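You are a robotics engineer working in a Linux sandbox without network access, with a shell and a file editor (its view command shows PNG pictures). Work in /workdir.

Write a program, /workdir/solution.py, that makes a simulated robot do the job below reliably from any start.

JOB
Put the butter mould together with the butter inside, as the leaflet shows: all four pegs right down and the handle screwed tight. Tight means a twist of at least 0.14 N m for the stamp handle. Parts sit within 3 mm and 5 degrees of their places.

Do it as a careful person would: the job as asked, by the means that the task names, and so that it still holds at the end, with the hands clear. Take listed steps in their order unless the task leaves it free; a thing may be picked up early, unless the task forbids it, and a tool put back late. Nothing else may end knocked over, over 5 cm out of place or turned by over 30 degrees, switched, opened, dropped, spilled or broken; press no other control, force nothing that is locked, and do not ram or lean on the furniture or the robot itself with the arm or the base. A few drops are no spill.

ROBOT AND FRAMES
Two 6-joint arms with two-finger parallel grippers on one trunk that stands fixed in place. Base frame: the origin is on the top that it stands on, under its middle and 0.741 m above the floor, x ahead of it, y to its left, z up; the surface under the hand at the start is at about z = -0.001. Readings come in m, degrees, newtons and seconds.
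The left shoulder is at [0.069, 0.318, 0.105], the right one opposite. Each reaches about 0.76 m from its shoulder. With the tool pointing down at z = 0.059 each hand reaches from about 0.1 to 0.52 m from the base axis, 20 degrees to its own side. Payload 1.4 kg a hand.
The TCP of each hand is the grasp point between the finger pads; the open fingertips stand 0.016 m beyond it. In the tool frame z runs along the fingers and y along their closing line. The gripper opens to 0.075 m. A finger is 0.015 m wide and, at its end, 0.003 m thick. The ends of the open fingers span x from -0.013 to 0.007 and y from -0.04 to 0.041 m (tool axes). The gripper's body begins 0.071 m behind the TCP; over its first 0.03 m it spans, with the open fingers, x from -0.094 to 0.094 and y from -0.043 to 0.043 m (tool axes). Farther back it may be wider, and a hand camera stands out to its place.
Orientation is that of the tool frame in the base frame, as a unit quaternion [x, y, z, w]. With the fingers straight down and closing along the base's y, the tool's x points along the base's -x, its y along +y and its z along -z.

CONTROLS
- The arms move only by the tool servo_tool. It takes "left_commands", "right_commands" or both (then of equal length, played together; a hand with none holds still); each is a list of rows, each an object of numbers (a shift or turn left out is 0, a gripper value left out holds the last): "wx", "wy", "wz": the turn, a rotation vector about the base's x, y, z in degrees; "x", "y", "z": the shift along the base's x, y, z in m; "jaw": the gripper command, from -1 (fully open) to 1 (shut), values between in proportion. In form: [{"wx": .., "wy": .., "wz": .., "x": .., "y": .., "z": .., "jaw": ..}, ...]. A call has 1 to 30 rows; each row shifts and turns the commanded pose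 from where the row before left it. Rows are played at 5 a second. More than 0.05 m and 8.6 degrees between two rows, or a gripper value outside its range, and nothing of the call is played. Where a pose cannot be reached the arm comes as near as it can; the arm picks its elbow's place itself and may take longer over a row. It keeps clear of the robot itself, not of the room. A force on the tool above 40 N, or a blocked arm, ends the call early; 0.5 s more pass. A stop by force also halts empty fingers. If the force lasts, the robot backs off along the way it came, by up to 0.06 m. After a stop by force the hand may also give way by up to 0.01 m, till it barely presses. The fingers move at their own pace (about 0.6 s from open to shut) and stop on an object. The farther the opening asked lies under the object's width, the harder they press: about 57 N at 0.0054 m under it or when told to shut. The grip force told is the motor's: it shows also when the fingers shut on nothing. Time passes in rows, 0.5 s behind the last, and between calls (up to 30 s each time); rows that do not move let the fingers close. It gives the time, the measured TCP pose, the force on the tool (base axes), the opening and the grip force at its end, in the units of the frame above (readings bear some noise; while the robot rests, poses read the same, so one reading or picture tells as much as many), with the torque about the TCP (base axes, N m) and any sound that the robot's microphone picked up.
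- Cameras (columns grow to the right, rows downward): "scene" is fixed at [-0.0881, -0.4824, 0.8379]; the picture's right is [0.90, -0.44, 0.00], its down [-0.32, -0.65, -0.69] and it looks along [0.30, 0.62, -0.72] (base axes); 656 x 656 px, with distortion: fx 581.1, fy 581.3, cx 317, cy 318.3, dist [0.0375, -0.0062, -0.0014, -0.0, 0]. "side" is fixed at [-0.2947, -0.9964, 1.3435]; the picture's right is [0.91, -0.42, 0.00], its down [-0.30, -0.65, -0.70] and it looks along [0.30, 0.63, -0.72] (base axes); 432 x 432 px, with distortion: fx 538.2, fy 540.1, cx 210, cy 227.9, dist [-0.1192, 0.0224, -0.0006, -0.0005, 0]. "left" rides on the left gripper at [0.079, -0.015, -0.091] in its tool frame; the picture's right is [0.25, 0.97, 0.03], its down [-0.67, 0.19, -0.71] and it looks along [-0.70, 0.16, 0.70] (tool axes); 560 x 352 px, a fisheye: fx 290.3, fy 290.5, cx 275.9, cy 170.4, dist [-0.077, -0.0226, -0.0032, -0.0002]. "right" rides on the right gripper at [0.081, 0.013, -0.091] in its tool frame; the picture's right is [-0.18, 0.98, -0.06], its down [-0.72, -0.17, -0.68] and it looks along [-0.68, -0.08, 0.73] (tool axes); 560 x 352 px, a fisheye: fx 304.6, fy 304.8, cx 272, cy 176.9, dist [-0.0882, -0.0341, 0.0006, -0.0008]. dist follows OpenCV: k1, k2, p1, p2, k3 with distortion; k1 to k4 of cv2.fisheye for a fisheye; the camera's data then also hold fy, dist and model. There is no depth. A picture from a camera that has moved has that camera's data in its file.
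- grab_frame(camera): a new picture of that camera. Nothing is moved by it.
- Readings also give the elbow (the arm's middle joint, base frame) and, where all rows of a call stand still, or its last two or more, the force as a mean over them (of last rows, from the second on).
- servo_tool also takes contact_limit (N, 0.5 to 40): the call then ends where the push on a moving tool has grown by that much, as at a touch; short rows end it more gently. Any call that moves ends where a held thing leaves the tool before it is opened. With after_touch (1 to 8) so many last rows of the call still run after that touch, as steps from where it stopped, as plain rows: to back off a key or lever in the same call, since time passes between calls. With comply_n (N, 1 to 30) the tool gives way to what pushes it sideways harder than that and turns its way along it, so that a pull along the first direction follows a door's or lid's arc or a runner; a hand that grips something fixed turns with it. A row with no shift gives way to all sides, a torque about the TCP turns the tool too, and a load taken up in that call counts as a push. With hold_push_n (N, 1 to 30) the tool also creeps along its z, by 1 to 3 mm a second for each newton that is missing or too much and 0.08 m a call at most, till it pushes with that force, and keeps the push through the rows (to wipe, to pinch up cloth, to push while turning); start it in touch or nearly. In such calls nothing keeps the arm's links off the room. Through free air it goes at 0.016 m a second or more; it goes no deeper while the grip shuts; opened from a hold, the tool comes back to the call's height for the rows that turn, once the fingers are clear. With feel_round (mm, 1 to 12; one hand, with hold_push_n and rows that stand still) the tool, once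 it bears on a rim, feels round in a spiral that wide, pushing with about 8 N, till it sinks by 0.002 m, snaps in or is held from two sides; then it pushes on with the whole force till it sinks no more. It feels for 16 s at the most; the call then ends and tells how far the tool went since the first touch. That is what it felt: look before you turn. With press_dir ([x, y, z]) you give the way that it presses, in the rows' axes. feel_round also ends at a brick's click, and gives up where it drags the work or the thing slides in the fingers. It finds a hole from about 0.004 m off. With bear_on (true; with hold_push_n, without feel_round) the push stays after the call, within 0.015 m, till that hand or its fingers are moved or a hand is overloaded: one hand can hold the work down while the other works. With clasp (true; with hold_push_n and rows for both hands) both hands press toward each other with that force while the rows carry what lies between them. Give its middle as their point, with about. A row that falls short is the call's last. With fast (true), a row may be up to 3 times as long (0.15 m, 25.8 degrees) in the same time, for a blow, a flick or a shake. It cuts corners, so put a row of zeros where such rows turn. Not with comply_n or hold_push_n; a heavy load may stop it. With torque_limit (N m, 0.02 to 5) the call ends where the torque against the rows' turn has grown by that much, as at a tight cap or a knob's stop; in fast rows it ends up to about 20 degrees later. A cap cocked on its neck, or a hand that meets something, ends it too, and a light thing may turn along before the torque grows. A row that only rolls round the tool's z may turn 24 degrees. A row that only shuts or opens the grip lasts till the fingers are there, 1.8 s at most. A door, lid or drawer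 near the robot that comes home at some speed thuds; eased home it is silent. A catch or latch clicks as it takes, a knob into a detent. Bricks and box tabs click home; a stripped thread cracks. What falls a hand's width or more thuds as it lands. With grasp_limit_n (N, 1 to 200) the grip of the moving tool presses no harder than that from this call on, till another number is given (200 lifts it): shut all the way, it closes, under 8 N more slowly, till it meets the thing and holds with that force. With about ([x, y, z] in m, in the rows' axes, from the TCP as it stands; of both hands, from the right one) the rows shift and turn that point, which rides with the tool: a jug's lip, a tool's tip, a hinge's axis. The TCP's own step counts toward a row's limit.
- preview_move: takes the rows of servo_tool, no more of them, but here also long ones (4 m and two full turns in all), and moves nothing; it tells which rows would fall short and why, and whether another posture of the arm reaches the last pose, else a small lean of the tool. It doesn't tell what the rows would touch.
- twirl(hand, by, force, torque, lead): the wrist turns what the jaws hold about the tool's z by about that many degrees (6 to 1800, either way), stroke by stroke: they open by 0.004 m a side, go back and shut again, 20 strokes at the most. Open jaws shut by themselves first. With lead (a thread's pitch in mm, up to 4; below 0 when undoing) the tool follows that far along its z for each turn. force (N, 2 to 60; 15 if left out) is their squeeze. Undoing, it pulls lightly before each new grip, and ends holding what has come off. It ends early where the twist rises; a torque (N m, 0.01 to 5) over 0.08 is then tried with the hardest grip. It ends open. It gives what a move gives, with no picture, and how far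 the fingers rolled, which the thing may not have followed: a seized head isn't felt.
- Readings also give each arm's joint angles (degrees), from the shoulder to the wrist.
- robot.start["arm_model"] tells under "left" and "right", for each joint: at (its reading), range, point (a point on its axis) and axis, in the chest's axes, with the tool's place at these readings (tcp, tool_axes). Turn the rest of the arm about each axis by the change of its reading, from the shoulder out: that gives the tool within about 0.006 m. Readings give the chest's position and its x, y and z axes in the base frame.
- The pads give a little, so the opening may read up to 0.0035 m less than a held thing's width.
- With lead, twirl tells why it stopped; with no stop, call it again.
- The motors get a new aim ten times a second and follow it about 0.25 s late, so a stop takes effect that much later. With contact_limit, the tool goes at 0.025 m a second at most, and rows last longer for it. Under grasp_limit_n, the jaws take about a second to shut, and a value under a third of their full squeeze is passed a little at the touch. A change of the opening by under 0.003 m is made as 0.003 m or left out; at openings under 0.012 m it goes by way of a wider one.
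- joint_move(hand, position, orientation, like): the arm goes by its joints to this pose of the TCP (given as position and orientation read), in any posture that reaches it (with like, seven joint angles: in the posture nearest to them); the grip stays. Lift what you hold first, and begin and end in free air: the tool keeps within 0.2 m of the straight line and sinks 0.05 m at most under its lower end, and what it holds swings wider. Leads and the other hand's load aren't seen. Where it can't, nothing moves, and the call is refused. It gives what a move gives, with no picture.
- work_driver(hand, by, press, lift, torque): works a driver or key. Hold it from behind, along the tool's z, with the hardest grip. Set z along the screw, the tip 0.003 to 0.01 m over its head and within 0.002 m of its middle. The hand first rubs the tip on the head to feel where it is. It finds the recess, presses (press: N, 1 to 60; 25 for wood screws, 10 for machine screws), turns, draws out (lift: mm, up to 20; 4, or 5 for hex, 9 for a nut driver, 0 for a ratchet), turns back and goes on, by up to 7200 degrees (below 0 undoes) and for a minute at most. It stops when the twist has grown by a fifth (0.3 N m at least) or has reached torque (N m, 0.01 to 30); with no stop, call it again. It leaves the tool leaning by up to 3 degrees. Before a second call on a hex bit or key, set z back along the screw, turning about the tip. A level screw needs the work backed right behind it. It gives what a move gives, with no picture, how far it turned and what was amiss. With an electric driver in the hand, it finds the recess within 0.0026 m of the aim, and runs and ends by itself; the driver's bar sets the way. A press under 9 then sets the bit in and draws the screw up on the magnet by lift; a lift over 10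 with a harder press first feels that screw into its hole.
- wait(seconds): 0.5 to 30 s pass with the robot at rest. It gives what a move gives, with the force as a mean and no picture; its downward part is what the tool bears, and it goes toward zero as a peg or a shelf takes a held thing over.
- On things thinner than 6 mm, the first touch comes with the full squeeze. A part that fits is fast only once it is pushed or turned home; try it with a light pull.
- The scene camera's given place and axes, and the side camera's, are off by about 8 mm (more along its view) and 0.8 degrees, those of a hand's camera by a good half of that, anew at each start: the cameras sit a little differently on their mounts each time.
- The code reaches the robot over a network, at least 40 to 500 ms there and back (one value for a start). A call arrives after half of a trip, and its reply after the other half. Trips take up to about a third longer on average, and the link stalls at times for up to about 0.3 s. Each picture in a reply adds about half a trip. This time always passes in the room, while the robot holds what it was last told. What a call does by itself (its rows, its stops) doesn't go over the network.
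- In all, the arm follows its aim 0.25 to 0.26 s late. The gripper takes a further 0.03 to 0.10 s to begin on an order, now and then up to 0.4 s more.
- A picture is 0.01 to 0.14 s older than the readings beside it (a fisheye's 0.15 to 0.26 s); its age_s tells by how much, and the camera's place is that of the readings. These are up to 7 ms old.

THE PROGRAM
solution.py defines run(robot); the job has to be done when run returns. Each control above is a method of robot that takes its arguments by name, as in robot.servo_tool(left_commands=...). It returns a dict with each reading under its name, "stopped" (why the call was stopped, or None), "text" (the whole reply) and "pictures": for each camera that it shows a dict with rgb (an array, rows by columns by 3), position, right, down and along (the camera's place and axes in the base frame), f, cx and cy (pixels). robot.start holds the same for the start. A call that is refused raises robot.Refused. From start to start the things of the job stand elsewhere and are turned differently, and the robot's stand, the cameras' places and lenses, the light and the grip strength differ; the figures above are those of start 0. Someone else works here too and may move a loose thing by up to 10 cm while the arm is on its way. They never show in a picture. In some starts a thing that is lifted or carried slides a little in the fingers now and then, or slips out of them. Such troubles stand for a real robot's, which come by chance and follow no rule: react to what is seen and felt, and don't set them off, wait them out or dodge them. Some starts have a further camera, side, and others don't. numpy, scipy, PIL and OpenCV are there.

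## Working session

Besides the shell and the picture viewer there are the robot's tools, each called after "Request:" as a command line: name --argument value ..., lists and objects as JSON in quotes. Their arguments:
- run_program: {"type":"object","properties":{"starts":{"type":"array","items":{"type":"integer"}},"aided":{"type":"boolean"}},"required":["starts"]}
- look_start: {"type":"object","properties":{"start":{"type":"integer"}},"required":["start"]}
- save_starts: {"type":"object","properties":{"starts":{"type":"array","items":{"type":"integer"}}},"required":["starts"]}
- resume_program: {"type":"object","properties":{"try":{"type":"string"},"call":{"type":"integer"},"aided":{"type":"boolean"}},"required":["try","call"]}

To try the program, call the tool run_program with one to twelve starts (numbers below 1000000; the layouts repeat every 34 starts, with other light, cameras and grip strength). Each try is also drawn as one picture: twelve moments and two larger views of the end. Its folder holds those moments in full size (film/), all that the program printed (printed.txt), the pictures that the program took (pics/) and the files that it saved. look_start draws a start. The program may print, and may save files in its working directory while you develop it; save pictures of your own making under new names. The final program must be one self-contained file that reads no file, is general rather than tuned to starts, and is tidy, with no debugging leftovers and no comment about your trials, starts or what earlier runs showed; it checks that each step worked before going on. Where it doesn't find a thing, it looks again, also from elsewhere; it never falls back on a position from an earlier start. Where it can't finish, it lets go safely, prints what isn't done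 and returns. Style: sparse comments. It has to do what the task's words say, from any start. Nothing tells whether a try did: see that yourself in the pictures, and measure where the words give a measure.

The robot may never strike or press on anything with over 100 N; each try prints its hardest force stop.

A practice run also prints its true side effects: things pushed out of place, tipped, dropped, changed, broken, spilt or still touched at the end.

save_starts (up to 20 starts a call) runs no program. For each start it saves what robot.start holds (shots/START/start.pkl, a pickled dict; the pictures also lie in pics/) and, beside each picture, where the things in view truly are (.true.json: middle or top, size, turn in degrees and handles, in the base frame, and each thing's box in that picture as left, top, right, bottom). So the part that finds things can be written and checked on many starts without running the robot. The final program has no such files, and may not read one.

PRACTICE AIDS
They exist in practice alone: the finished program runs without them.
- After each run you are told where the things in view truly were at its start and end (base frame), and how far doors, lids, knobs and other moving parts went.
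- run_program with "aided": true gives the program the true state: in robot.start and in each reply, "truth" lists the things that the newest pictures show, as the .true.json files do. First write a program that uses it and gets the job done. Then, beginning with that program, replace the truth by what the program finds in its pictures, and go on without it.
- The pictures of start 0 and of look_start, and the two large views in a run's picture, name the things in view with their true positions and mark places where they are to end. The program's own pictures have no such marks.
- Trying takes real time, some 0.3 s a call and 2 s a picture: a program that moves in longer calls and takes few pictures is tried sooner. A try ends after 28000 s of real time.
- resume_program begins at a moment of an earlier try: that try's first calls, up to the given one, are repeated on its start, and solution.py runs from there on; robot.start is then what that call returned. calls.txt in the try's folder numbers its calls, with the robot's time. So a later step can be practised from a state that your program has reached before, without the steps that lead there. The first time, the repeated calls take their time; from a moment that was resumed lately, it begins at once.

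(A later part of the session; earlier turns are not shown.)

```bash
cd /workdir && cat src/c_fit.py src/g_scene.py && cat t99.py
```

```text
# ---------------------------------------------------------------- fitting shapes to pictures

class Node:
    """A frame in a tree that hangs from the camera. A fit may move it within its spread, or by a covariance."""

    def __init__(self, parent, T, shape=None, spread=None, margin=0.0, traced=True):
        self.parent, self.T, self.prior = parent, T.copy(), T.copy()
        self.shape, self.margin, self.traced = shape, margin, traced
        self.scatter = np.diag(np.repeat(spread, 6 // len(spread)) ** 2 + 1e-6) if np.ndim(spread) == 1 else spread
        self.support, self.count, self.hits = 0, 0, np.zeros((0, 3))

    def chain(self):
        return (self.parent.chain() if self.parent else []) + [self]

    def seen(self):
        return self.parent.seen() @ self.T if self.parent else self.T


def unhidden(points, nodes, owner):
    free = np.ones(len(points), bool)
    for other in nodes:
        if other.shape and other is not owner and free.any():
            back = inv(other.seen())
            free[free] = ~other.shape.hides(back[:3, 3], apply(back, points[free]), other.margin - 0.1)
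    return free


def trace(picture, node, nodes, step=4.0):
    """The visible edge points of a node in the camera's axes."""
    T = node.seen()
    points, normals, outline, edge = node.shape.edges(inv(T)[:3, 3], step / picture.f)
    points, normals = apply(T, points), normals @ T[:3, :3].T
    keep = picture.project(points)[1]
    keep[keep] = unhidden(points[keep] - 0.6 * unit(points[keep]), nodes, node)
    return points[keep], normals[keep], outline[keep], edge[keep]


def find_edges(picture, points, normals, reach, count=4):
    """The strongest steps in colour across each edge point: offsets in pixels, and weights."""
    rays = unit(points)
    pitch = 0.5 if reach < 6 else 1.0
    across = np.arange(-reach - 2, reach + 2.1, pitch)
    lines = rays[:, None] + across[:, None] * normals[:, None] / picture.f
    along = np.cross(rays, normals)[:, None] * 1.5 / picture.f
    (before, _), (level, inside), (after, _) = [picture.sample(picture.smooth, lines + k * along) for k in (-1, 0, 1)]
    level = (before + level + after) / 3
    slope = norm(np.gradient(level, pitch, axis=1))
    a, b, c = slope[:, :-2], slope[:, 1:-1], slope[:, 2:]
    peak = (b > a) & (b >= c) & inside[:, :-2] & inside[:, 2:]
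    place = across[1:-1] + pitch * 0.5 * (a - c) / np.minimum(a - 2 * b + c, -1e-6) * peak
    contrast = ((slope - norm(after - before) / 3).clip(0) / (level.mean(-1) + 30))[:, 1:-1] * peak
    weight = contrast ** 2 / (contrast ** 2 + 0.06 ** 2) * (0.6 + contrast.clip(0, 0.4))
    best = np.argsort(-weight, 1)[:, :count]
    return np.take_along_axis(place, best, 1), np.take_along_axis(weight, best, 1)


def fit(picture, nodes, reaches=(10, 5, 3), step=4.0):
    """Moves the nodes until their edges lie on the picture's. Each node is left with its share of edges found."""
    free = [n for n in nodes if n.scatter is not None]
    traced = [n for n in nodes if n.shape and n.traced]
    stiffness = block_diag(*[np.linalg.inv(n.scatter) for n in free])
    for reach in reaches:
        parts = [trace(picture, n, nodes, step) for n in traced]
        owner = np.concatenate([np.full(len(p[0]), i) for i, p in enumerate(parts)])
        points, normals, outline, edge = [np.concatenate(a) for a in zip(*parts)]
        if len(points) < 5:
            return
        places, weights = find_edges(picture, points, normals, reach)
        weights *= np.where(outline, 1, 0.6)[:, None]
        pull = normals * (picture.f / norm(points))[:, None]
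        J = np.zeros((len(points), 6 * len(free)))
        for k, node in enumerate(free):
            rows = np.isin(owner, [i for i, n in enumerate(traced) if node in n.chain()])
            T = node.seen()
            J[rows, 6 * k:6 * k + 3] = pull[rows] @ T[:3, :3]
            J[rows, 6 * k + 3:6 * k + 6] = np.cross(points[rows] - T[:3, 3], pull[rows]) @ T[:3, :3] * RAD
        home = np.concatenate([offset(n.T, n.prior) for n in free])
        d = np.zeros(len(home))
        for width in np.geomspace(reach / 2, max(reach / 6, 0.7), 8):
            miss = places - (J @ d)[:, None]
            share = weights * np.exp(-0.5 * (miss / width) ** 2)
            share /= share.sum(1, keepdims=True) + 0.15
            trust = share.sum(1) / (1 + width ** 2)
            aim = (share * places).sum(1) / (share.sum(1) + 1e-9)
            H = J.T @ (J * trust[:, None]) + stiffness
            d = np.linalg.solve(H, J.T @ (trust * aim) + stiffness @ home)
        scatter = np.linalg.inv(H)
        for k, node in enumerate(free):
            node.T = node.T @ twist(d[6 * k:6 * k + 6])
            node.scatter = scatter[6 * k:6 * k + 6, 6 * k:6 * k + 6]
    found = (weights * (np.abs(miss) < 1.3)).max(1) > 0.2
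    for i, node in enumerate(traced):
        rows = (owner == i) & outline
        node.count, node.hits = int(rows.sum()), points[rows & found]
        node.support = len(node.hits) / (node.count + 1)
        rows = owner == i  #DEV
        node.dbg = (points[rows], normals[rows], edge[rows], aim[rows], share.sum(1)[rows], (J @ d)[rows], found[rows])  #DEV


# ---------------------------------------------------------------- the things on the table

def level(shift, yaw, give=0.0):
    """Spread of a thing that stands on a level face."""
    return shift, shift, give, give, give, yaw


class Thing:
    """T is its pose on what carries it: another thing, an arm, or the table (None)."""

    def __init__(self, kind, T, parent=None, spread=None):
        self.kind, self.shape = kind, SHAPES[kind]
        self.origin = T  # where it stood when a hand last came for it
        self.margin = 2  # how much it hides round itself in fits that leave it out
        self.rest(parent, T, spread)

    def rest(self, parent, T, spread=None):
        """From now on the thing is expected within a spread of this pose."""
        self.parent, self.T, self.expected, self.spread = parent, T, T, spread

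    def world(self):
        return self.parent.world() @ self.T if self.parent else self.T

    def centre(self):
        return apply(self.world(), self.shape.centre)

    def root(self):
        return self.parent.root() if isinstance(self.parent, Thing) else self


class View:
    """A picture, and how the arms stood when it was taken."""

    def __init__(self, data, arms, arm=None):
        self.picture, self.arm = Picture(data), arm
        if arm:
            self.read, self.way, self.width, self.slack = arm.read, arm.way, arm.width, arm.slack
        else:
            self.slack = pose(Z * ERROR_MEAN[4, 2])
        self.postures = [(a, a.q, a.width) for a in arms]
        self.paints = self.strange = None

    def mount(self):
        return self.arm.mount if self.arm else pose()

    def unslacked(self):
        if not self.arm:
            return self.picture.pose
        return true_pose(self.arm.hand, self.arm.errors, self.arm.angles(self.read) - PLAY * self.way)

    def eye(self):
        return self.slack @ self.unslacked() @ self.mount()


def gripper(tool, width, traced=False):
    fingers = [Node(tool, pose(Y * s * width / 2), FINGERS[s], margin=0 if traced else 1.2, traced=traced) for s in SIGNS]
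    return [tool, Node(tool, pose(), PALM, traced=False)] + fingers


class Match:
    """Fits the things named in spreads to a view, starting from guesses. The other things only hide them."""

    def __init__(self, view, things, spreads, doubt, reaches, guesses=()):
        self.view, self.spreads = view, spreads
        tool = Node(None, inv(view.mount()))
        self.slack = Node(tool, pose(), spread=doubt)
        self.nodes = {view.arm: tool, None: Node(self.slack, inv(view.slack @ view.unslacked()))}
        pivots = [self.slack]

        def node(thing):
            if thing not in self.nodes:
                if isinstance(thing, Arm):
                    self.nodes[thing] = Node(node(None), thing.world())
                else:
                    T = guesses[thing] if thing in guesses else thing.T
                    about = pose(PAD if thing.parent is view.arm is not None else apply(T, thing.shape.centre))
                    pivots.append(Node(node(thing.parent), about, spread=spreads.get(thing)))
                    if thing.parent and thing not in guesses:
                        pivots[-1].prior = thing.expected @ inv(T) @ about
                    self.nodes[thing] = Node(pivots[-1], inv(about) @ T, thing.shape, traced=thing in spreads,
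                                             margin=thing.margin * (thing not in spreads))
            return self.nodes[thing]

        self.shapes = [node(t) for t in things] + (gripper(tool, view.width) if view.arm else [])
        fit(view.picture, pivots + self.shapes, reaches)

    def pose(self, thing):
        return self.nodes[thing].parent.T @ self.nodes[thing].T

    def support(self, *things):
        """The share of the things' outlines that the picture shows."""
        nodes = [self.nodes[t] for t in things]
        return sum(n.support * (n.count + 1) for n in nodes) / (sum(n.count for n in nodes) + 4)

    def merit(self, thing):
        """Like support, but an edge that another thing accounts for tells less, and the colour tells too."""
        node, view, shares = self.nodes[thing], self.view, [0]
        if not len(node.hits):
            return 0
        for solid in thing.shape.solids:
            points = apply(node.seen(), 0.6 * solid.points[::1 + len(solid.points) // 16] + 0.4 * solid.centre)
            pixels, inside = view.picture.project(points)
            u, v = pixels[inside & unhidden(points, self.shapes, node)].round().astype(int).T
            shares += list(0.2 * paint_shares(view)[solid.paint][v, u] - 0.4 * paint_shares(view)["table"][v, u])
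        return self.support(thing) * (0.6 + 0.4 * view.picture.sample(view.strange, node.hits[None])[0].mean()) + np.mean(shares)

    def tool(self):
        return inv(self.slack.T @ self.nodes[None].T)

    def accept(self):
        for thing in self.spreads:
            thing.T = self.pose(thing)
        self.view.slack = self.tool() @ inv(self.view.unslacked())


class Scene:
    def __init__(self, robot):
        self.robot = robot
        self.arms = [Arm(robot, hand) for hand in HANDS]
        self.things, self.walls = [], np.zeros((0, 3))
        self.unknown = 60  # until all things are found, the table counts as this much higher
        self.random = np.random.default_rng(0)
        for arm in self.arms:
            data = robot.start["pictures"].get(arm.hand) or robot.grab_frame(camera=arm.hand)["pictures"][arm.hand]
            arm.mount = inv(arm.read) @ Picture(data).pose

    def view(self, camera):
        arm = next((a for a in self.arms if a.hand == camera), None)
        return View(self.robot.grab_frame(camera=camera)["pictures"][camera], self.arms, arm)

    def family(self, root):
        return sorted((t for t in self.things if t.root() is root), key=lambda t: t is not root)

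    def other(self, arm):
        return self.arms[arm is self.arms[0]]

    def inland(self, points):
        """How far points are from where a wall may stand."""
        return -(points[..., :2] @ self.walls[:, :2].T + self.walls[:, 2]).max(-1, initial=-130)

    def distance(self, points, ignore=(), table=True):
        """How far points are from the walls, from the table and from the things."""
        result = np.minimum(points[..., 2] + 130 * (not table), self.inland(points))
        for thing in self.things:
            if thing not in ignore:
                shape, local = thing.shape, apply(inv(thing.world()), points)
                near = norm(local - local.clip(shape.points.min(0), shape.points.max(0))) < result
                result[near] = np.minimum(result[near], shape.gap(local[near]))
        return result

    def clearance(self, arm, q, width, ignore=(), load=None, beside=None):
        """The least room round the arm and round points that it carries. The other arm is as it is, or as beside."""
        (centres, radii), other, ignore = arm.balls(q, width), self.other(arm), [*ignore, arm.held]
        far, far_radii = other.balls((other.q if beside is None else beside)[None], other.width)
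        far_radii[-len(LINK_BALLS):] += arm.aloof
        rooms = [(self.distance(centres[:, :-2], ignore) - radii[:-2]).min(1), 2 * arm.own_room(q, centres, radii),
                 (norm(centres[:, :, None] - far) - radii[:, None] - far_radii).min((1, 2)) - 8,
                 (centres[:, :-5, 2] - radii[:-5]).min(1) - self.unknown]
        if load is not None:
            points = np.array([apply(T, load) for T in arm.place(q)])
            own = norm(points[:, :, None] - centres[:, None, -5:]) - radii[-5:]
            rooms += [self.distance(points, ignore).min(1), STAND.distance(points).min(1) + 10, own.min((1, 2))]
        return np.min(rooms, 0)

    def route(self, arm, goal, margin=25):
        """Joint angles that lead to the goal with room to spare, or None."""
        def raised(q, by):
            return np.clip(q + (0, -by, 0, by, 0, 0), np.minimum(LOW, q), np.maximum(HIGH - 1, q))

        def tucked(q):
            return TUCKED + q * (1, 0, 0, 0, 0, 1)

        start = arm.q
        lifts = sorted(itertools.product((0, 7, 15, 28), repeat=2), key=sum)
        paths = [[start, raised(start, a), raised(goal, b), goal] for a, b in lifts]
        paths += [[*path[:2], tucked(start), tucked(goal), *path[2:]] for path in paths]
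        paths.append([start, arm.reach(lifted(arm.world(), 45)), *paths[-1][2:]])
        detours = (start + goal) / 2 + self.random.normal((0, -15, 0, 0, 0, 0), (25, 15, 20, 20, 25, 40), (120, 6))
        paths += [[start, q, goal] for q in detours.clip(LOW + 3, HIGH - 3)]
        best, chosen = -0.6 * margin, None
        for tried, path in enumerate(paths):
            q = np.vstack([np.linspace(a, b, int(abs(b - a).max() / 3) + 2) for a, b in zip(path, path[1:])])
            room = self.clearance(arm, arm.bounded(q), arm.width, load=arm.cargo())
            room = np.min([room, 10 * arm.spare(q)[:, 2] + 60, 2 * outreach(arm.hand, q) - 150], 0)
            gone = np.r_[0, np.cumsum(abs(np.diff(q, axis=0)).max(1))]
            needed = np.minimum(np.minimum(room[0] + 0.5 * gone, room[-1] + 0.5 * (gone[-1] - gone)) - 2, margin)
            spare = (room - needed).min()
            if spare > best and room.min() > min(room[0], room[-1], 8) - 2 and arm.spare(q).min() > -12:
                best, chosen = spare, np.array(path[1:])
            if best >= -margin * (tried > 30):
                break
        return chosen

    def travel(self, arm, goal, margin=25):
        for extra in (0, 20):
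            path = self.route(arm, goal, margin + extra)
            if path is None and goal is not arm.parking:
                self.park(arm)
                path = self.route(arm, goal, margin + extra)
            if path is None:
                log("NOWAY", arm.q, goal, self.clearance(arm, np.array([arm.q, goal]), arm.width, load=arm.cargo()))  #DEV
                raise Trouble("there is no free way for the arm")
            done = arm.follow(path, 22 if arm.held or extra else 32)
            arm.slack = pose()
            if done:
                return
        raise Trouble("the arm is stopped on its way")

    def park(self, arm):
        if abs(arm.q - arm.bounded(arm.parking)).max() > 5:
            self.travel(arm, arm.parking)
            arm.relax()

    def viewpoints(self, arm, target, near, count, steep=1.0):
        """Postures from which the hand's camera sees a point past the fingers, the close and duly steep ones first."""
        def gazes():
            tools = forward(arm.hand, q + arm.errors[0])
            return (tools @ arm.mount)[:, :3, 3], tools[:, :3, :3] @ unit(np.array([-0.5, 0, 1]))

        q = self.random.uniform((0, -50, -62, -75, -60, -112), (0, 60, 65, -5, 60, 112), (30000, 6))
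        eyes, gaze = gazes()
        hits = eyes + gaze * (target - eyes)[:, 2:] / gaze[:, 2:]
        q[:, 0] = (heading(target - FOOT[arm.hand]) - heading((hits - FOOT[arm.hand]).T) + 180) % 360 - 180
        eyes, gaze = gazes()
        rays, far = unit(target - eyes), norm(target - eyes)
        ahead = (rays * gaze).sum(1)
        good = (ahead > 0.96) & (far > near) & (rays[:, 2] < -0.45) & (eyes[:, 2] > 190) & (abs(q[:, 0]) < 130)
        q = q[good][np.argsort((far + 400 * abs(rays[:, 2] + steep) - 2500 * ahead)[good])][:4 * count]
        q = q[(arm.spare(q).min(1) > 0) & (outreach(arm.hand, q) > 100)]
        return q[self.clearance(arm, q, 75, load=arm.cargo()) > 50][:count] if len(q) else q
from dev import *
from multiprocessing import Pool
if not os.path.exists('wcases.pkl'):
  C=[]
  for d in sorted(glob.glob('runs/03[3-9]*')):
    try: r=Run(d[5:])
    except Exception: continue
    seen=set()
    for k,m in enumerate(r.matches):
        if m['reaches']!=WIDE or m['pic'] in seen: continue
        seen.add(m['pic']);tr=[t for t in m['things'] if t[4] and t[1]!=-2]
        s=sum(t[6]*t[7] for t in tr)/(sum(t[7] for t in tr)+4)
        if any(t[0]=='board' for t in tr) and any(u['name']=='mould board' for u in r.pics[m['pic']]['truth'] or []) and (s<.75 or len(tr)<3 and k%2): C.append((d[5:],k,dict(m,pic=0),r.pics[m['pic']]))
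  pickle.dump(C,open('wcases.pkl','wb'))
C=pickle.load(open('wcases.pkl','rb'));B0=SHAPES['board']
rect=lambda x,y:np.array([(x,y,28.6),(-x,y,28.6),(-x,-y,28.6),(x,-y,28.6)])
B1=Shape(B0.solids,[rect(47+d,21.9+d) for d in(-.9,.9)])
def one(c):
    run,k,m,pic=c;out=[]
    for B,reaches in ((B0,WIDE),(B0,NARROW),(B1,WIDE),(B1,NARROW)):
        SHAPES['board']=B
        r=Run.__new__(Run);r.matches=[m];r.pics=[pic];v,ts,sp=rebuild(r,0);board=next(t for t in ts if t.kind=='board')
        M=Match(v,ts,sp,m['doubt'],reaches);out.append(np.r_[M.support(*[t for t in sp if t.root() is board]),inv(M.nodes[board].seen())[:3,3]])
    return np.array(out)
with Pool(2) as P: O=np.array(P.map(one,C))
print(len(O),O[:,:,0].mean(0).round(3))
for c,o in zip(C,O):
    d=norm(o[:,1:]-o[o[:,0].argmax(),1:])
    if d.max()>3.5: print(c[0],c[1],o[:,0],d.round(1))
```

```bash
cd /workdir && cat ed.py && cat src/m_job.py
```

```text
import glob
def sub(f,a,b):
    f=glob.glob(f'/workdir/src/{f}_*.py')[0];s=open(f).read();assert s.count(a)==1,(f,a,s.count(a));open(f,'w').write(s.replace(a,b))
def between(f,a,b,new):
    f=glob.glob(f'/workdir/src/{f}_*.py')[0];s=open(f).read();assert s.count(a)==1,(f,a,s.count(a));i=s.index(a);j=s.index(b,i) if b else len(s);open(f,'w').write(s[:i]+new+s[j:])


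# ---------------------------------------------------------------- the job

PARTS = 2 * PLATES + 4 * ("peg",) + ("butter", "stamp", "handle")
PITCH, THREAD = 1.75, 2160  # the stud takes six turns
PECKS = 7  # tries at a rim with one grasp
STRIDE = 6  # degrees between the poses of a stroke
TIGHT = 0.25  # N m beyond the running torque


class Job(Planner):
    def __init__(self, robot):
        super().__init__(robot)
        self.seats, self.tight, self.nudged = [], False, False

    def pick(self, arm, part, grasp):
        """Grips a part. Tells whether it did, which it does not where the part has moved."""
        width = HANDLING[part.kind].width(grasp)

        def tool(up=0.0):
            return lifted(part.world() @ grasp, up)

        def stays(wide, limit):
            before = part.centre()
            match = self.look(arm, part.root(), wide)
            log("part %.2f/%d" % (match.support(part), match.nodes[part].count), error(part))  #DEV
            if match.support(part) < 0.3:
                part.rest(None, part.world())
                raise Lost(part)
            return norm(part.centre() - before) < limit

        def room(opening, *heights):
            return self.clearance(arm, arm.reach(np.array([tool(up) for up in heights])), opening, [part]).min()

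        def roomiest():
            return max(np.minimum(width + np.array([26, 18, 12, 8]), 75), key=lambda w: min(room(w, 4, 15, above), (w - width) / 2))

        self.make_way(arm)
        part.origin = part.world()
        above = ((apply(part.world(), part.shape.points) - tool()[:3, 3]) @ upward(tool())).max() + 28
        if room(arm.width, above, above + 20) < 12:
            arm.open(roomiest())
        self.travel(arm, arm.reach(tool(above + 20)))
        if not stays(True, 15):
            return False
        arm.line(tool(above))
        if not stays(False, 6):
            return False
        goal, opening = tool(), roomiest()
        arm.open(opening)
        if arm.line(goal):
            arm.settle(goal, (1.2, 0.7, 1.2, 1, 1.5, 1), PAD, goal[:3, :3], 5)
        miss = offset(arm.world(), goal)
        if norm(miss) > 9 or part.kind == "butter" and abs(miss[3::2]).max() > 2.5 + self.daring / 2:
            self.withdraw(arm)
            raise Lost(part.root())
        if part.kind != "butter":
            arm.grip()
        elif 0.1 < abs(grasp[2, 1]) < 0.9:
            self.rake(arm, part, grasp)
        else:
            arm.grip_softly(min(width, HANDLING["butter"].size))
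        log("gripped %.1f" % arm.width, arm.reply[arm.hand + "_grasp_force"], offset(arm.world(), goal))  #DEV
        if not 0.72 * width - 1 < arm.width < width + 4.5:
            arm.open(max(opening, arm.width + 8))
            self.withdraw(arm)
            raise Lost(part.root())
        part.rest(arm, twist(offset(arm.world(), goal) * (1, 0, 1, 0, 1, 0)) @ inv(grasp), IN_HAND * SURER.get(part.kind, 1))
        arm.held, arm.load = part, HANDLING[part.kind].weight
        return True

    def rake(self, arm, part, grasp):
        """A skewed grip would dent the butter. The open fingers draw it toward the wrist, as far as there is room."""
        way = -np.sign(grasp[1, 2]) * unit(part.world()[:3, 1] * (1, 1, 0))
        shifts = np.outer(np.arange(25, 20 + 300 * abs(grasp[2, 1]), 5), way)
        corners = apply(part.world(), part.shape.outposts) + shifts[:, None] + 14 * Z
        postures = arm.solve(np.array([pose(shift) @ arm.world() for shift in shifts]))
        free = (self.distance(corners, [part]).min(1) > 4) & (self.clearance(arm, postures, arm.width, [part]) > -3)
        shift = shifts[max(np.cumprod(free).sum() - 1, 0)]
        log("RAKE", shift, free * 1)  #DEV
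        arm.line(pose(shift) @ arm.world(), 4, False)
        arm.relax()
        self.withdraw(arm)
        part.rest(None, pose(shift - 10 * way) @ part.world())
        part.origin = part.T
        raise Lost(part)

    @staticmethod
    def withdraw(arm):
        arm.line(lifted(arm.world(), 42), 5)
        arm.open()

    def fetch(self, seat):
        """Takes up a seat's part, by a grasp that brings it there or to a stopover."""
        part, place, seated = seat.part, seat, seat.entered()
        cost, grasp, arm = self.direct(part, part.world(), seat)
        if cost > 16 and part.root().kind == "peg holder" and from_feet(part.centre()) < 125 and not self.nudged:
            return self.nudge(part.root(), part)
        if cost > 10 or seated:
            choices = {a: self.grasps(a, part, part.world()) for a in self.tuned}
            other = (np.inf, None, None, None) if seated else self.stopover(part, choices, seat)
            if other[0] < 1.5 * cost - (6 if seat.fall else 14):
                cost, grasp, arm, place = other
            elif seated or not np.isfinite(cost):
                options = [(c, g, a, seat if seated else None) for a in choices for g, c in zip(*choices[a])]
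                cost, grasp, arm, place = min(options, key=first, default=other)
        if not np.isfinite(cost):
            self.daring += 4
            raise Trouble(f"no hand can take the {seat.kind}")
        self.daring += 2 * (60 < cost < ASKEW)
        log("PLAN", part.kind, arm.hand, "tilt %.0f cost %.1f" % (np.arctan2(-grasp[2, 0], -grasp[2, 2]) / RAD, cost), "direct" if place is seat else place and place.T[:3, 3])  #DEV
        if self.pick(arm, part, grasp):
            seat.via, seat.blocked = place, []
            if not seated:
                arm.line(pose(Z * (HANDLING[part.kind].draw + 15)) @ arm.world(), 4, False)

    def nudge(self, tray, part):
        """Slides a tray by a little, since a part in it stands too close to the robot for the hands."""
        def room(shift):
            corners = apply(tray.T, tray.shape.outposts) + shift
            free = np.minimum(self.distance(corners, self.family(tray), table=False), STAND.distance(corners))
            return from_feet(part.centre() + shift) + 5 * min(free.min() - 4, 0)

        shift = max(ring(36, 0), key=room)
        place = Seat(tray.kind, None, pose(shift) @ tray.T, part=tray)
        options = [(c, g, a) for a in self.tuned for g, c in zip(*self.grasps(a, tray, tray.T))]
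        _, grasp, arm = min(options, key=first, default=(0, None, None))
        log("NUDGE", shift, _, arm and arm.hand)  #DEV
        self.nudged = not arm or self.pick(arm, tray, grasp)
        if arm and arm.held:
            arm.line(pose(shift + 2 * Z) @ arm.world(), 4, False)
            self.release(arm, place, 62)

    def hand_over(self, giver, seat):
        """A part that cannot be set upright is held out to the other hand, or else laid down as it hangs."""
        part, taker = giver.held, self.other(giver)
        posture, grasp = self.meeting(giver, seat)
        if grasp is None:
            self.abandon(giver)
        log("MEET", posture, inv(giver.held.T)[:3, 3], grasp[:3, 3])  #DEV
        self.park(taker)
        self.travel(giver, posture)
        giver.relax()
        self.look(giver, None)
        hold = giver, part.T, part.spread
        part.rest(None, part.world())
        for _ in range(4):
            with contextlib.suppress(Trouble):
                if self.pick(taker, part, grasp):
                    break
        else:
            part.rest(*hold)
            self.park(taker)
            self.abandon(giver)
        seat.via, seat.blocked = seat, []
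        giver.let_go()
        giver.open()
        giver.line(giver.world() @ pose(-Z * 45))
        self.park(giver)

    def square(self, arm, seat):
        """Lets the held plate settle on the board and grips it anew, since pictures tell its height and tilt too roughly."""
        part = seat.part
        arm.step(arm.dip(part.T[:3, 3], max(seat.miss()[2] + 1, 1)))
        arm.relax()
        arm.held = None
        arm.open(18)
        excess = apply(inv(seat.frame() @ seat.T) @ arm.world(), PAD)[2] - 50
        if excess > 3:
            arm.step(arm.dip(PAD, excess))
        arm.held = part
        arm.grip()
        for _ in range(2):
            miss = seat.miss() * (1, 1, 0, 0, 1, 1)
            T = inv(arm.world()) @ seat.frame() @ pose(seat.T[:3, 3] + miss[:3], rot(miss[3:]) @ seat.T[:3, :3])
            along = np.r_[3 * T[:3, 0], 0, 0, 0]
            part.rest(arm, T, np.diag(IN_HAND * (0.15, 1, 0.2, 1, 0.1, 1)) ** 2 + np.outer(along, along))
            self.look(arm, seat.root, True)
            log("squared", excess.round(1), seat.miss(), error(part, seat))  #DEV
        seat.bias[2] = 1

    def approach(self, arm, seat):
        """Brings the held part up to its seat. Tells whether it did, which it does not where the seat has moved."""
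        def before(aside):
            return seat.tool(seat.way * (seat.rim + 7) + aside * seat.outward)

        hover = before(12)
        top = max([apply(t.world(), t.shape.points)[:, 2].max() for t in self.family(seat.root)], default=0)
        self.make_way(arm)
        self.travel(arm, arm.reach(pose(Z * max(top + 20 - apply(hover, arm.cargo())[:, 2].min(), 20)) @ hover))
        self.look(arm, seat.root, True)
        if norm(offset(hover, before(12))[:3]) > 5:
            return False
        arm.line(pose(3 * (1 - seat.way[2]) * Z) @ before(3))
        return True

    def enter(self, arm, seat):
        """Brings the held part a little way into its seat. Tells whether it is in."""
        part, way = seat.part, seat.way
        if way[2]:
            self.look(arm, seat.root)
        else:
            self.square(arm, seat)
        dips, drift = part.kind not in PLATES, np.zeros(3)
        for _ in range(PECKS):
            trial = seat.likeliest()
            for last in (False, True):
                tip, start = part.T[:3, 3], seat.tool(way * (seat.rim + 3) + trial)
                if dips:
                    start = arm.place(arm.solve(seat.tool(way * (seat.rim - 0.5) + trial - drift)) + arm.dip(tip, -3.5))
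                arm.settle(start, np.multiply(seat.aim, 1 if last else 2), tip, seat.frame()[:3, :3], 8 if last else 3)
                if not last:
                    self.look(arm, seat.root)
                log("settled", seat.miss(), trial if last else error(part, seat))  #DEV
            for _ in range(2):
                if dips:
                    arm.step(arm.dip(tip, seat.out() - seat.rim + (10 if seat.fall else 6)))
                else:
                    arm.push(seat.tool(way * (seat.rim - 6) + trial), 12, 1 if way[2] else 4)
                if seat.entered() or seat.out() > seat.rim - 1:
                    break
            strayed = seat.aside() - trial
            drift = (drift + 0.5 * strayed * (abs(strayed) > 0.5)).clip(-1.5, 1.5)
            self.look(arm, seat.root)
            log("pecked", seat.miss(), strayed, arm.reply[arm.hand + "_force"], error(part, seat))  #DEV
            snagged = seat.snagged()
            if seat.entered() and not snagged:
                return True
            seat.blocked = [] if snagged else seat.blocked + [trial + strayed, seat.aside()]
            seat.back_out(13 if snagged else 5)
            if snagged:
                return False
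        raise Trouble(f"the {part.kind} does not go into its place")

    def put(self, arm, seat):
        """Takes the held part to its seat and lets go."""
        part, way = seat.part, seat.way
        opening = max(HANDLING[part.kind].size, arm.width) + 9
        if not (seat.base and seat.entered()):
            if not self.approach(arm, seat) or seat.base and not self.enter(arm, seat):
                return
        if seat.fall:
            heights = np.arange(22, seat.fall + 6, 2)
            room = self.clearance(arm, arm.solve(np.array([seat.tool(Z * h) for h in heights])), opening)
            part.rest(arm, part.T, IN_HAND * (0.08, 0.08, 0.08, 0.08, 1, 0.08))  # the walls hide too much of it
            ahead = 0.6 * np.sign(seat.sight()[0])  # it lands a little nearer than it looks
            if not self.hover(arm, seat, X * ahead + Z * heights[np.minimum(room, 3).argmax()]):
                part.rest(arm, part.T, 2 * IN_HAND * SURER["butter"])
                return seat.back_out(13)
        elif way[2]:
            for pull in (0, 2, 4, 6):
                if pull:
                    arm.line(seat.tool(seat.outward * pull + Z * (seat.out() + 2)), 3, False)
                arm.push(seat.tool(seat.outward * pull - seat.beyond * way), 9, 1 + (pull > 0))
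                log("pushed", seat.miss())  #DEV
                if seat.out() < 2.5 or not seat.outward.any():
                    break
        else:
            seat.bias[1] += seat.aside()[1] - seat.aside()[1].clip(-0.6, 0.6)  # or it would drag a side along
            arm.push(seat.tool(-0.2 * Z - seat.beyond * way, 0.8 * np.cross(Z, way)), 8, 4)
            log("pushed", seat.miss())  #DEV
        self.release(arm, seat, opening)

    def hover(self, arm, seat, shift):
        """Centres the held part over its seat. Tells whether it hangs free."""
        arm.line(seat.tool(shift), 3, False)
        for _ in range(4):
            self.look(arm, seat.root, not seat.fall)
            log("hover", seat.miss(), error(seat.part, seat))  #DEV
            if seat.snagged():
                return False
            before = arm.q
            arm.settle(seat.tool(shift), seat.aim, apply(seat.part.T, 15 * Z), seat.frame()[:3, :3], 5)
            if abs(arm.q - before).max() < 0.5:
                break
        log("hovered", seat.miss())  #DEV
        return True

    def release(self, arm, seat, opening):
        part, way = seat.part, seat.way
        sinks = seat.fall or way[2] and seat.entered() and part.kind != "peg"
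        arm.relax()
        out = 0 if sinks else seat.out()
        felt = pose((seat.aside() + seat.bias) * (1, 1, 0) + way * out * (out > 1.5)) @ seat.T
        arm.let_go()
        part.rest(seat.base, pose(way * out * (out > 5)) @ seat.T, seat.spread)
        part.T = felt
        arm.open(opening)
        self.withdraw(arm)
        if seat.base:
            self.inspect(seat, arm)

    def inspect(self, seat, arm=None):
        """Notes whether the part is seen to sit right. If not, it gets a second and a third look from elsewhere."""
        part, spread = seat.part, np.maximum(seat.spread, (1.5, 1.5, max(seat.miss()[2], 1.5), 1.5, 1.5, 0))
        supports = []
        for again in (not arm, True, True):
            if again:
                arm = self.face(part.centre(), 200, steep=0.7 if part.kind == "peg" else 1) or arm or self.tuned[0]
            match = self.look(arm, self.board, True, {part: spread})
            if part.kind in PLATES or seat.out() > 3:
                self.refit(match, part, seat.drifts() if part.kind in PLATES else [seat.T], spread, 0.72, 0.12)
            supports.append(match.support(part))
            seen = np.mean(supports) > (0.62 if seat.fall else 0.56)
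            seat.filled = seen and (abs(seat.miss()) < seat.allowed).all()
            log("RESULT", part.kind, seat.filled, "%.2f/%d" % (match.support(part), match.nodes[part].count), seat.miss(), error(part, seat))  #DEV
            if seat.filled:
                return
        if not seen:
            part.rest(None, part.world())
            self.seek(part)

    def deliver(self, arm, seat):
        """Takes the held part to where it is bound, or to a place on the table if its grasp does not serve."""
        def turned(place):
            return self.carry(arm, part, *hold, place)[2]

        part, hold = arm.held, (inv(arm.held.T)[None], np.zeros(1))
        if seat.via and turned(seat.via) is None or len(seat.blocked) >= 2 * PECKS and part.kind != "peg":
            seat.via = self.stopover(part, {arm: hold}, seat)[3]
        if seat.via:
            part.rest(arm, part.T @ inv(turned(seat.via)), part.spread)
            self.put(arm, seat.via)
        else:
            self.hand_over(arm, seat)

    def fill(self, seat):
        """Takes the next step toward filling a seat. Tells whether it is filled."""
        arm = next((a for a in self.arms if a.held), None)
        checkpoint(self, "held" if arm else seat.kind)  #DEV
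        if seat.kind == "end piece":
            seat.rim = FITS[seat.kind][0] + max(side.miss()[:3] @ seat.way for side in self.seats[:2])
        if not arm:
            if not seat.filled:
                self.fetch(seat)
        elif seat.entered():
            self.put(arm, seat)
        elif arm.blind > 1:
            self.abandon(arm)
        else:
            self.deliver(arm, seat)
        return seat.filled

    def insist(self, step, seat):
        """Repeats a step until it has worked, finding again what gets lost on the way."""
        lost, troubles = None, []
        for _ in range(20):
            try:
                if lost and lost is seat.part and norm(seat.miss()[:2]) < 25:
                    lost.rest(seat.base, seat.T, seat.spread)
                    self.inspect(seat)
                elif lost:
                    if isinstance(seat.part.parent, Arm) and seat.entered():
                        seat.back_out(13)
                    self.seek(lost)
                lost = None
                if step(seat):
                    return
            except Lost as trouble:
                lost = None if isinstance(trouble.thing.parent, Arm) else trouble.thing
                log("LOST", trouble.thing.kind)  #DEV
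            except Trouble as trouble:
                log("TROUBLE", trouble)  #DEV
                troubles.append(trouble)
                if len(troubles) == 4:
                    raise
        raise Trouble(f"the {seat.kind} does not stay in its place")

    def arc(self, handle, stroke, lead=0.0):
        """Tool poses round the handle's ball, over the middle of the mould."""
        height = handle.world()[2, 3] + 33
        return np.array([pose(apply(self.board.T, Z * (height - lead * k * STRIDE / 360))) @ grasp
                         for k, grasp in enumerate(stroke)])

    def come_to(self, handle):
        """Puts open fingers round the handle. Gives the arm and the grasps through which it can turn."""
        options = []
        for arm, tilt in itertools.product(self.tuned, (0, -4, -8, -14)):
            ahead = self.board.centre() - FOOT[arm.hand]
            grasps = [turn(Z * (heading(ahead) + a)) @ turn(Y * tilt) @ pose(6 * Z, DOWN) for a in range(102, -103, -STRIDE)]
            able = self.strains(arm, handle, self.arc(handle, grasps), [0 * Z, -10 * Z], 48) < 2
            for good, run in itertools.groupby(zip(grasps, able), lambda item: item[1]):
                stroke = [grasp for grasp, _ in run]
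                if good and len(stroke) > 5:
                    options.append((len(stroke) - norm(ahead) / 30 + tilt / 3, arm, stroke))
        if not options:
            raise Trouble("no hand can turn the handle")
        _, arm, stroke = max(options, key=first)
        middle = [stroke[len(stroke) // 2]]
        log("STROKE", arm.hand, len(stroke), round(angle(-Z, stroke[0][:3, 2])))  #DEV
        self.make_way(arm)
        self.travel(arm, arm.reach(pose(Z * 45) @ self.arc(handle, middle)[0]))
        self.look(arm, self.board, True)
        arm.open(48)
        arm.line(self.arc(handle, middle)[0])
        return arm, stroke

    def take_handle(self, arm, handle, grasp, force):
        if self.look(arm, self.board, True).support(handle) < 0.4:
            raise Trouble("the handle is off its stud")
        arm.settle(self.arc(handle, [grasp])[0], (1, 1, 1.5, 1.5, 1.5, 5), tries=4)
        arm.grip(force)
        if abs(arm.width - 32.5) > 4:
            arm.open(48)
            raise Trouble("the handle is not between the fingers")

    def screw(self, seat):
        """Turns the handle down in strokes, the last ones slowly, until it is tight."""
        handle, rolled, running = seat.part, 0, [0.07]
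        handle.spread = (0.5, 0.5, 5, 1, 1, 0)
        arm, stroke = self.come_to(handle)
        span = STRIDE * (len(stroke) - 1)
        for _ in range(2 * THREAD // span):
            now = abs(arm.solve(self.arc(handle, stroke))[:, 5] - arm.q[5]).argmin()
            arm.follow(arm.reach(self.arc(handle, stroke[now::-1])), 35)
            force, pace = (40, 9) if rolled + span > THREAD - 100 or seat.out() < -7.5 else (18, 35)
            self.take_handle(arm, handle, stroke[0], force)
            turning = arm.follow(arm.reach(self.arc(handle, stroke, PITCH)), pace, False, torque_limit=0.12)
            rolled += span
            log("stroke", pace, turning, arm.torque, seat.out().round(1), seat.base.T[:3, 3], error(handle))  #DEV
            if turning and arm.torque < np.median(running) + 0.12:
                running.append(arm.torque)
            elif self.tighten(arm, np.median(running) + TIGHT) and seat.out() < -5:
                arm.relax()
                arm.open(48)
                self.withdraw(arm)
                return True
            arm.open(48)
        raise Trouble("the handle does not get tight")

    @staticmethod
    def tighten(arm, torque):
        """Leads the last joint ever farther while the others keep the hand over the stud. Tells whether it held."""
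        start, urge = arm.world(), np.zeros(6)
        for _ in range(16):
            if arm.torque > torque:
                return True
            rolled = offset(start, arm.world())[5]
            arm.follow([arm.solve(start @ turn(Z * (rolled + 1)))], 6, False, urge)
            urge[5] -= 0.5 * (offset(start, arm.world())[5] < rolled + 0.8 and urge[5] > -3)
            log("tighten", arm.torque, offset(start, arm.world()), urge[5])  #DEV
        return False

    def straighten(self, seat):
        """Tightening leaves the stamp askew. It is lifted by the handle and set down in the middle."""
        stamp, handle = seat.part, self.seats[-1].part
        self.inspect(seat)
        for _ in range(4):
            arm, stroke = self.come_to(handle)
            self.take_handle(arm, handle, stroke[len(stroke) // 2], 40)
            T = inv(arm.world()) @ stamp.world()
            stamp.rest(arm, pose(-Y * T[1, 3]) @ T, 1.5 * IN_HAND)
            arm.held, arm.load = stamp, HANDLING["stamp"].weight
            with contextlib.suppress(Lost):
                self.hover(arm, seat, 3 * Z)
                arm.step(arm.dip(stamp.T[:3, 3], seat.out()))
            self.release(arm, seat, 48)
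            self.inspect(seat)
            if seat.filled and norm(seat.miss()[:2]) < 1.5 and abs(seat.miss()[5]) < 2.8:
                break
        return True

    def review(self, count):
        """How far each part is off its place, by some views of the mould."""
        misses = []
        for _ in range(count):
            arm = self.face(self.board.centre() + Z * 45, 215) or self.tuned[0]
            match = self.look(arm, self.board, True, {s.part: (0.5, 0.5, 2, 1, 1, 0) for s in self.seats[4:8]})
            for seat in self.seats[:4] * (len(self.seats) <= 4):
                self.refit(match, seat.part, seat.drifts(), seat.spread, 0.72, 0.15)
            misses.append([seat.miss() for seat in self.seats])
            log("CREEP", np.array(misses[-1])[:4, 0], *[error(s.part, s)[5:].split("]")[0].split()[:2] for s in self.seats[:4]])  #DEV
        return np.median(misses, 0)

    def close_up(self, _):
        """The frame creeps in its play. Where it stands out, the end piece is pushed home again."""
        count, limit = (3, 1.9) if self.tight else (1, 2.4)
        misses = self.review(count)
        for beyond in (1.5, 1.5, 3, 3):
            proud, k = max((max(misses[[0, 1, k], :3] @ self.seats[k].way), k) for k in range(2, min(len(misses), 4)))
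            if proud < limit:
                break
            end = self.seats[k]
            end.filled, end.beyond, end.bias = False, beyond, 0.6 * Z
            with contextlib.suppress(Trouble):
                self.insist(self.fill, end)
            misses = self.review(count)
        for seat, miss in zip(self.seats[:8], misses):
            seat.filled = norm(miss[:3]) < 3 and norm(miss[3:5]) < 5
        return True

    def assemble(self, *seats):
        """Fills some seats of one kind."""
        for k, seat in enumerate(seats):
            if resumed(self, seat):  #DEV
                continue  #DEV
            if len(self.seats) in (3, 4, 8) and not seat.part:
                self.insist(self.close_up, self.seats[2])
            seat.part, self.daring = seat.part or self.allot(seats[k:]), 0
            self.seats.append(seat)
            for arm in self.arms:
                arm.shy = SHY
            self.insist(self.fill, seat)
        return seats

    def work(self):
        """The leaflet's steps in their order."""
        self.survey()
        board = self.board
        sides = self.assemble(*[Seat("long side", board, pose((0, s * 36.7, 20))) for s in SIGNS])
        ends = self.assemble(*[Seat("end piece", board, flat(s * 61, 0, 20, 90), s * X) for s in SIGNS])
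        self.assemble(*[Seat("peg", side.part, pose((s * 75.6, 0, 14))) for s in SIGNS for side in sides])
        butter, = self.assemble(Seat("butter", board, pose(Z * 30)))
        butter.part.spread, butter.part.margin = None, 5  # from now on the inside shows only through dark slits
        stamp, = self.assemble(Seat("stamp", board, pose(Z * 74)))
        handle, = self.assemble(Seat("handle", stamp.part, pose(Z * 26.5)))
        checkpoint(self, "screw")  #DEV
        self.insist(self.screw, handle)
        self.tight = True
        self.insist(self.straighten, stamp)
        self.insist(self.close_up, ends[0])

    def stand_back(self):
        """Sets down what is still held and takes the hands clear."""
        for arm in sorted(self.arms, key=lambda a: not a.held):
            with contextlib.suppress(Trouble, self.robot.Refused):
                if arm.held and not any(seat.part is arm.held and seat.entered() for seat in self.seats):
                    self.set_aside(arm)
            with contextlib.suppress(Trouble, self.robot.Refused):
                self.unhand(arm)
                self.park(arm)

    def unhand(self, arm):
        arm.let_go()
        if arm.width < 70:
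            arm.open(arm.width + 9)
            self.withdraw(arm)

    def set_aside(self, arm):
        """Lowers the held part, as it hangs, on to a free spot of the table."""
        for spot in self.free_spots(arm.held):
            tool = flat(*spot, heading(spot - FOOT[arm.hand]) - arm.q[0]) @ pose(R=arm.world()[:3, :3])
            tool[2, 3] = 1 - apply(tool, arm.cargo())[:, 2].min()
            if np.isfinite(self.strains(arm, arm.held, tool[None], [0 * Z, 20 * Z], arm.width + 9)[0]):
                self.travel(arm, arm.reach(pose(Z * 40) @ tool))
                arm.line(tool)
                return

    def abandon(self, arm):
        part = arm.held
        self.set_aside(arm)
        self.unhand(arm)
        raise Lost(part)

    def undone(self):
        missing = list(PARTS)
        for seat in self.seats:
            if seat.filled:
                missing.remove(seat.kind)
        return [f"{kind} not in its place" for kind in missing] + ["handle not tight"] * (not self.tight)


def run(robot):
    job = Job(robot)
    try:
        job.work()
    except (Trouble, robot.Refused) as trouble:
        print(f"Giving up: {trouble}.")
        log(traceback.format_exc())  #DEV
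    job.stand_back()
    print(f"Not done: {', '.join(job.undone())}." if job.undone() else "The mould is together and the handle is tight.")
```

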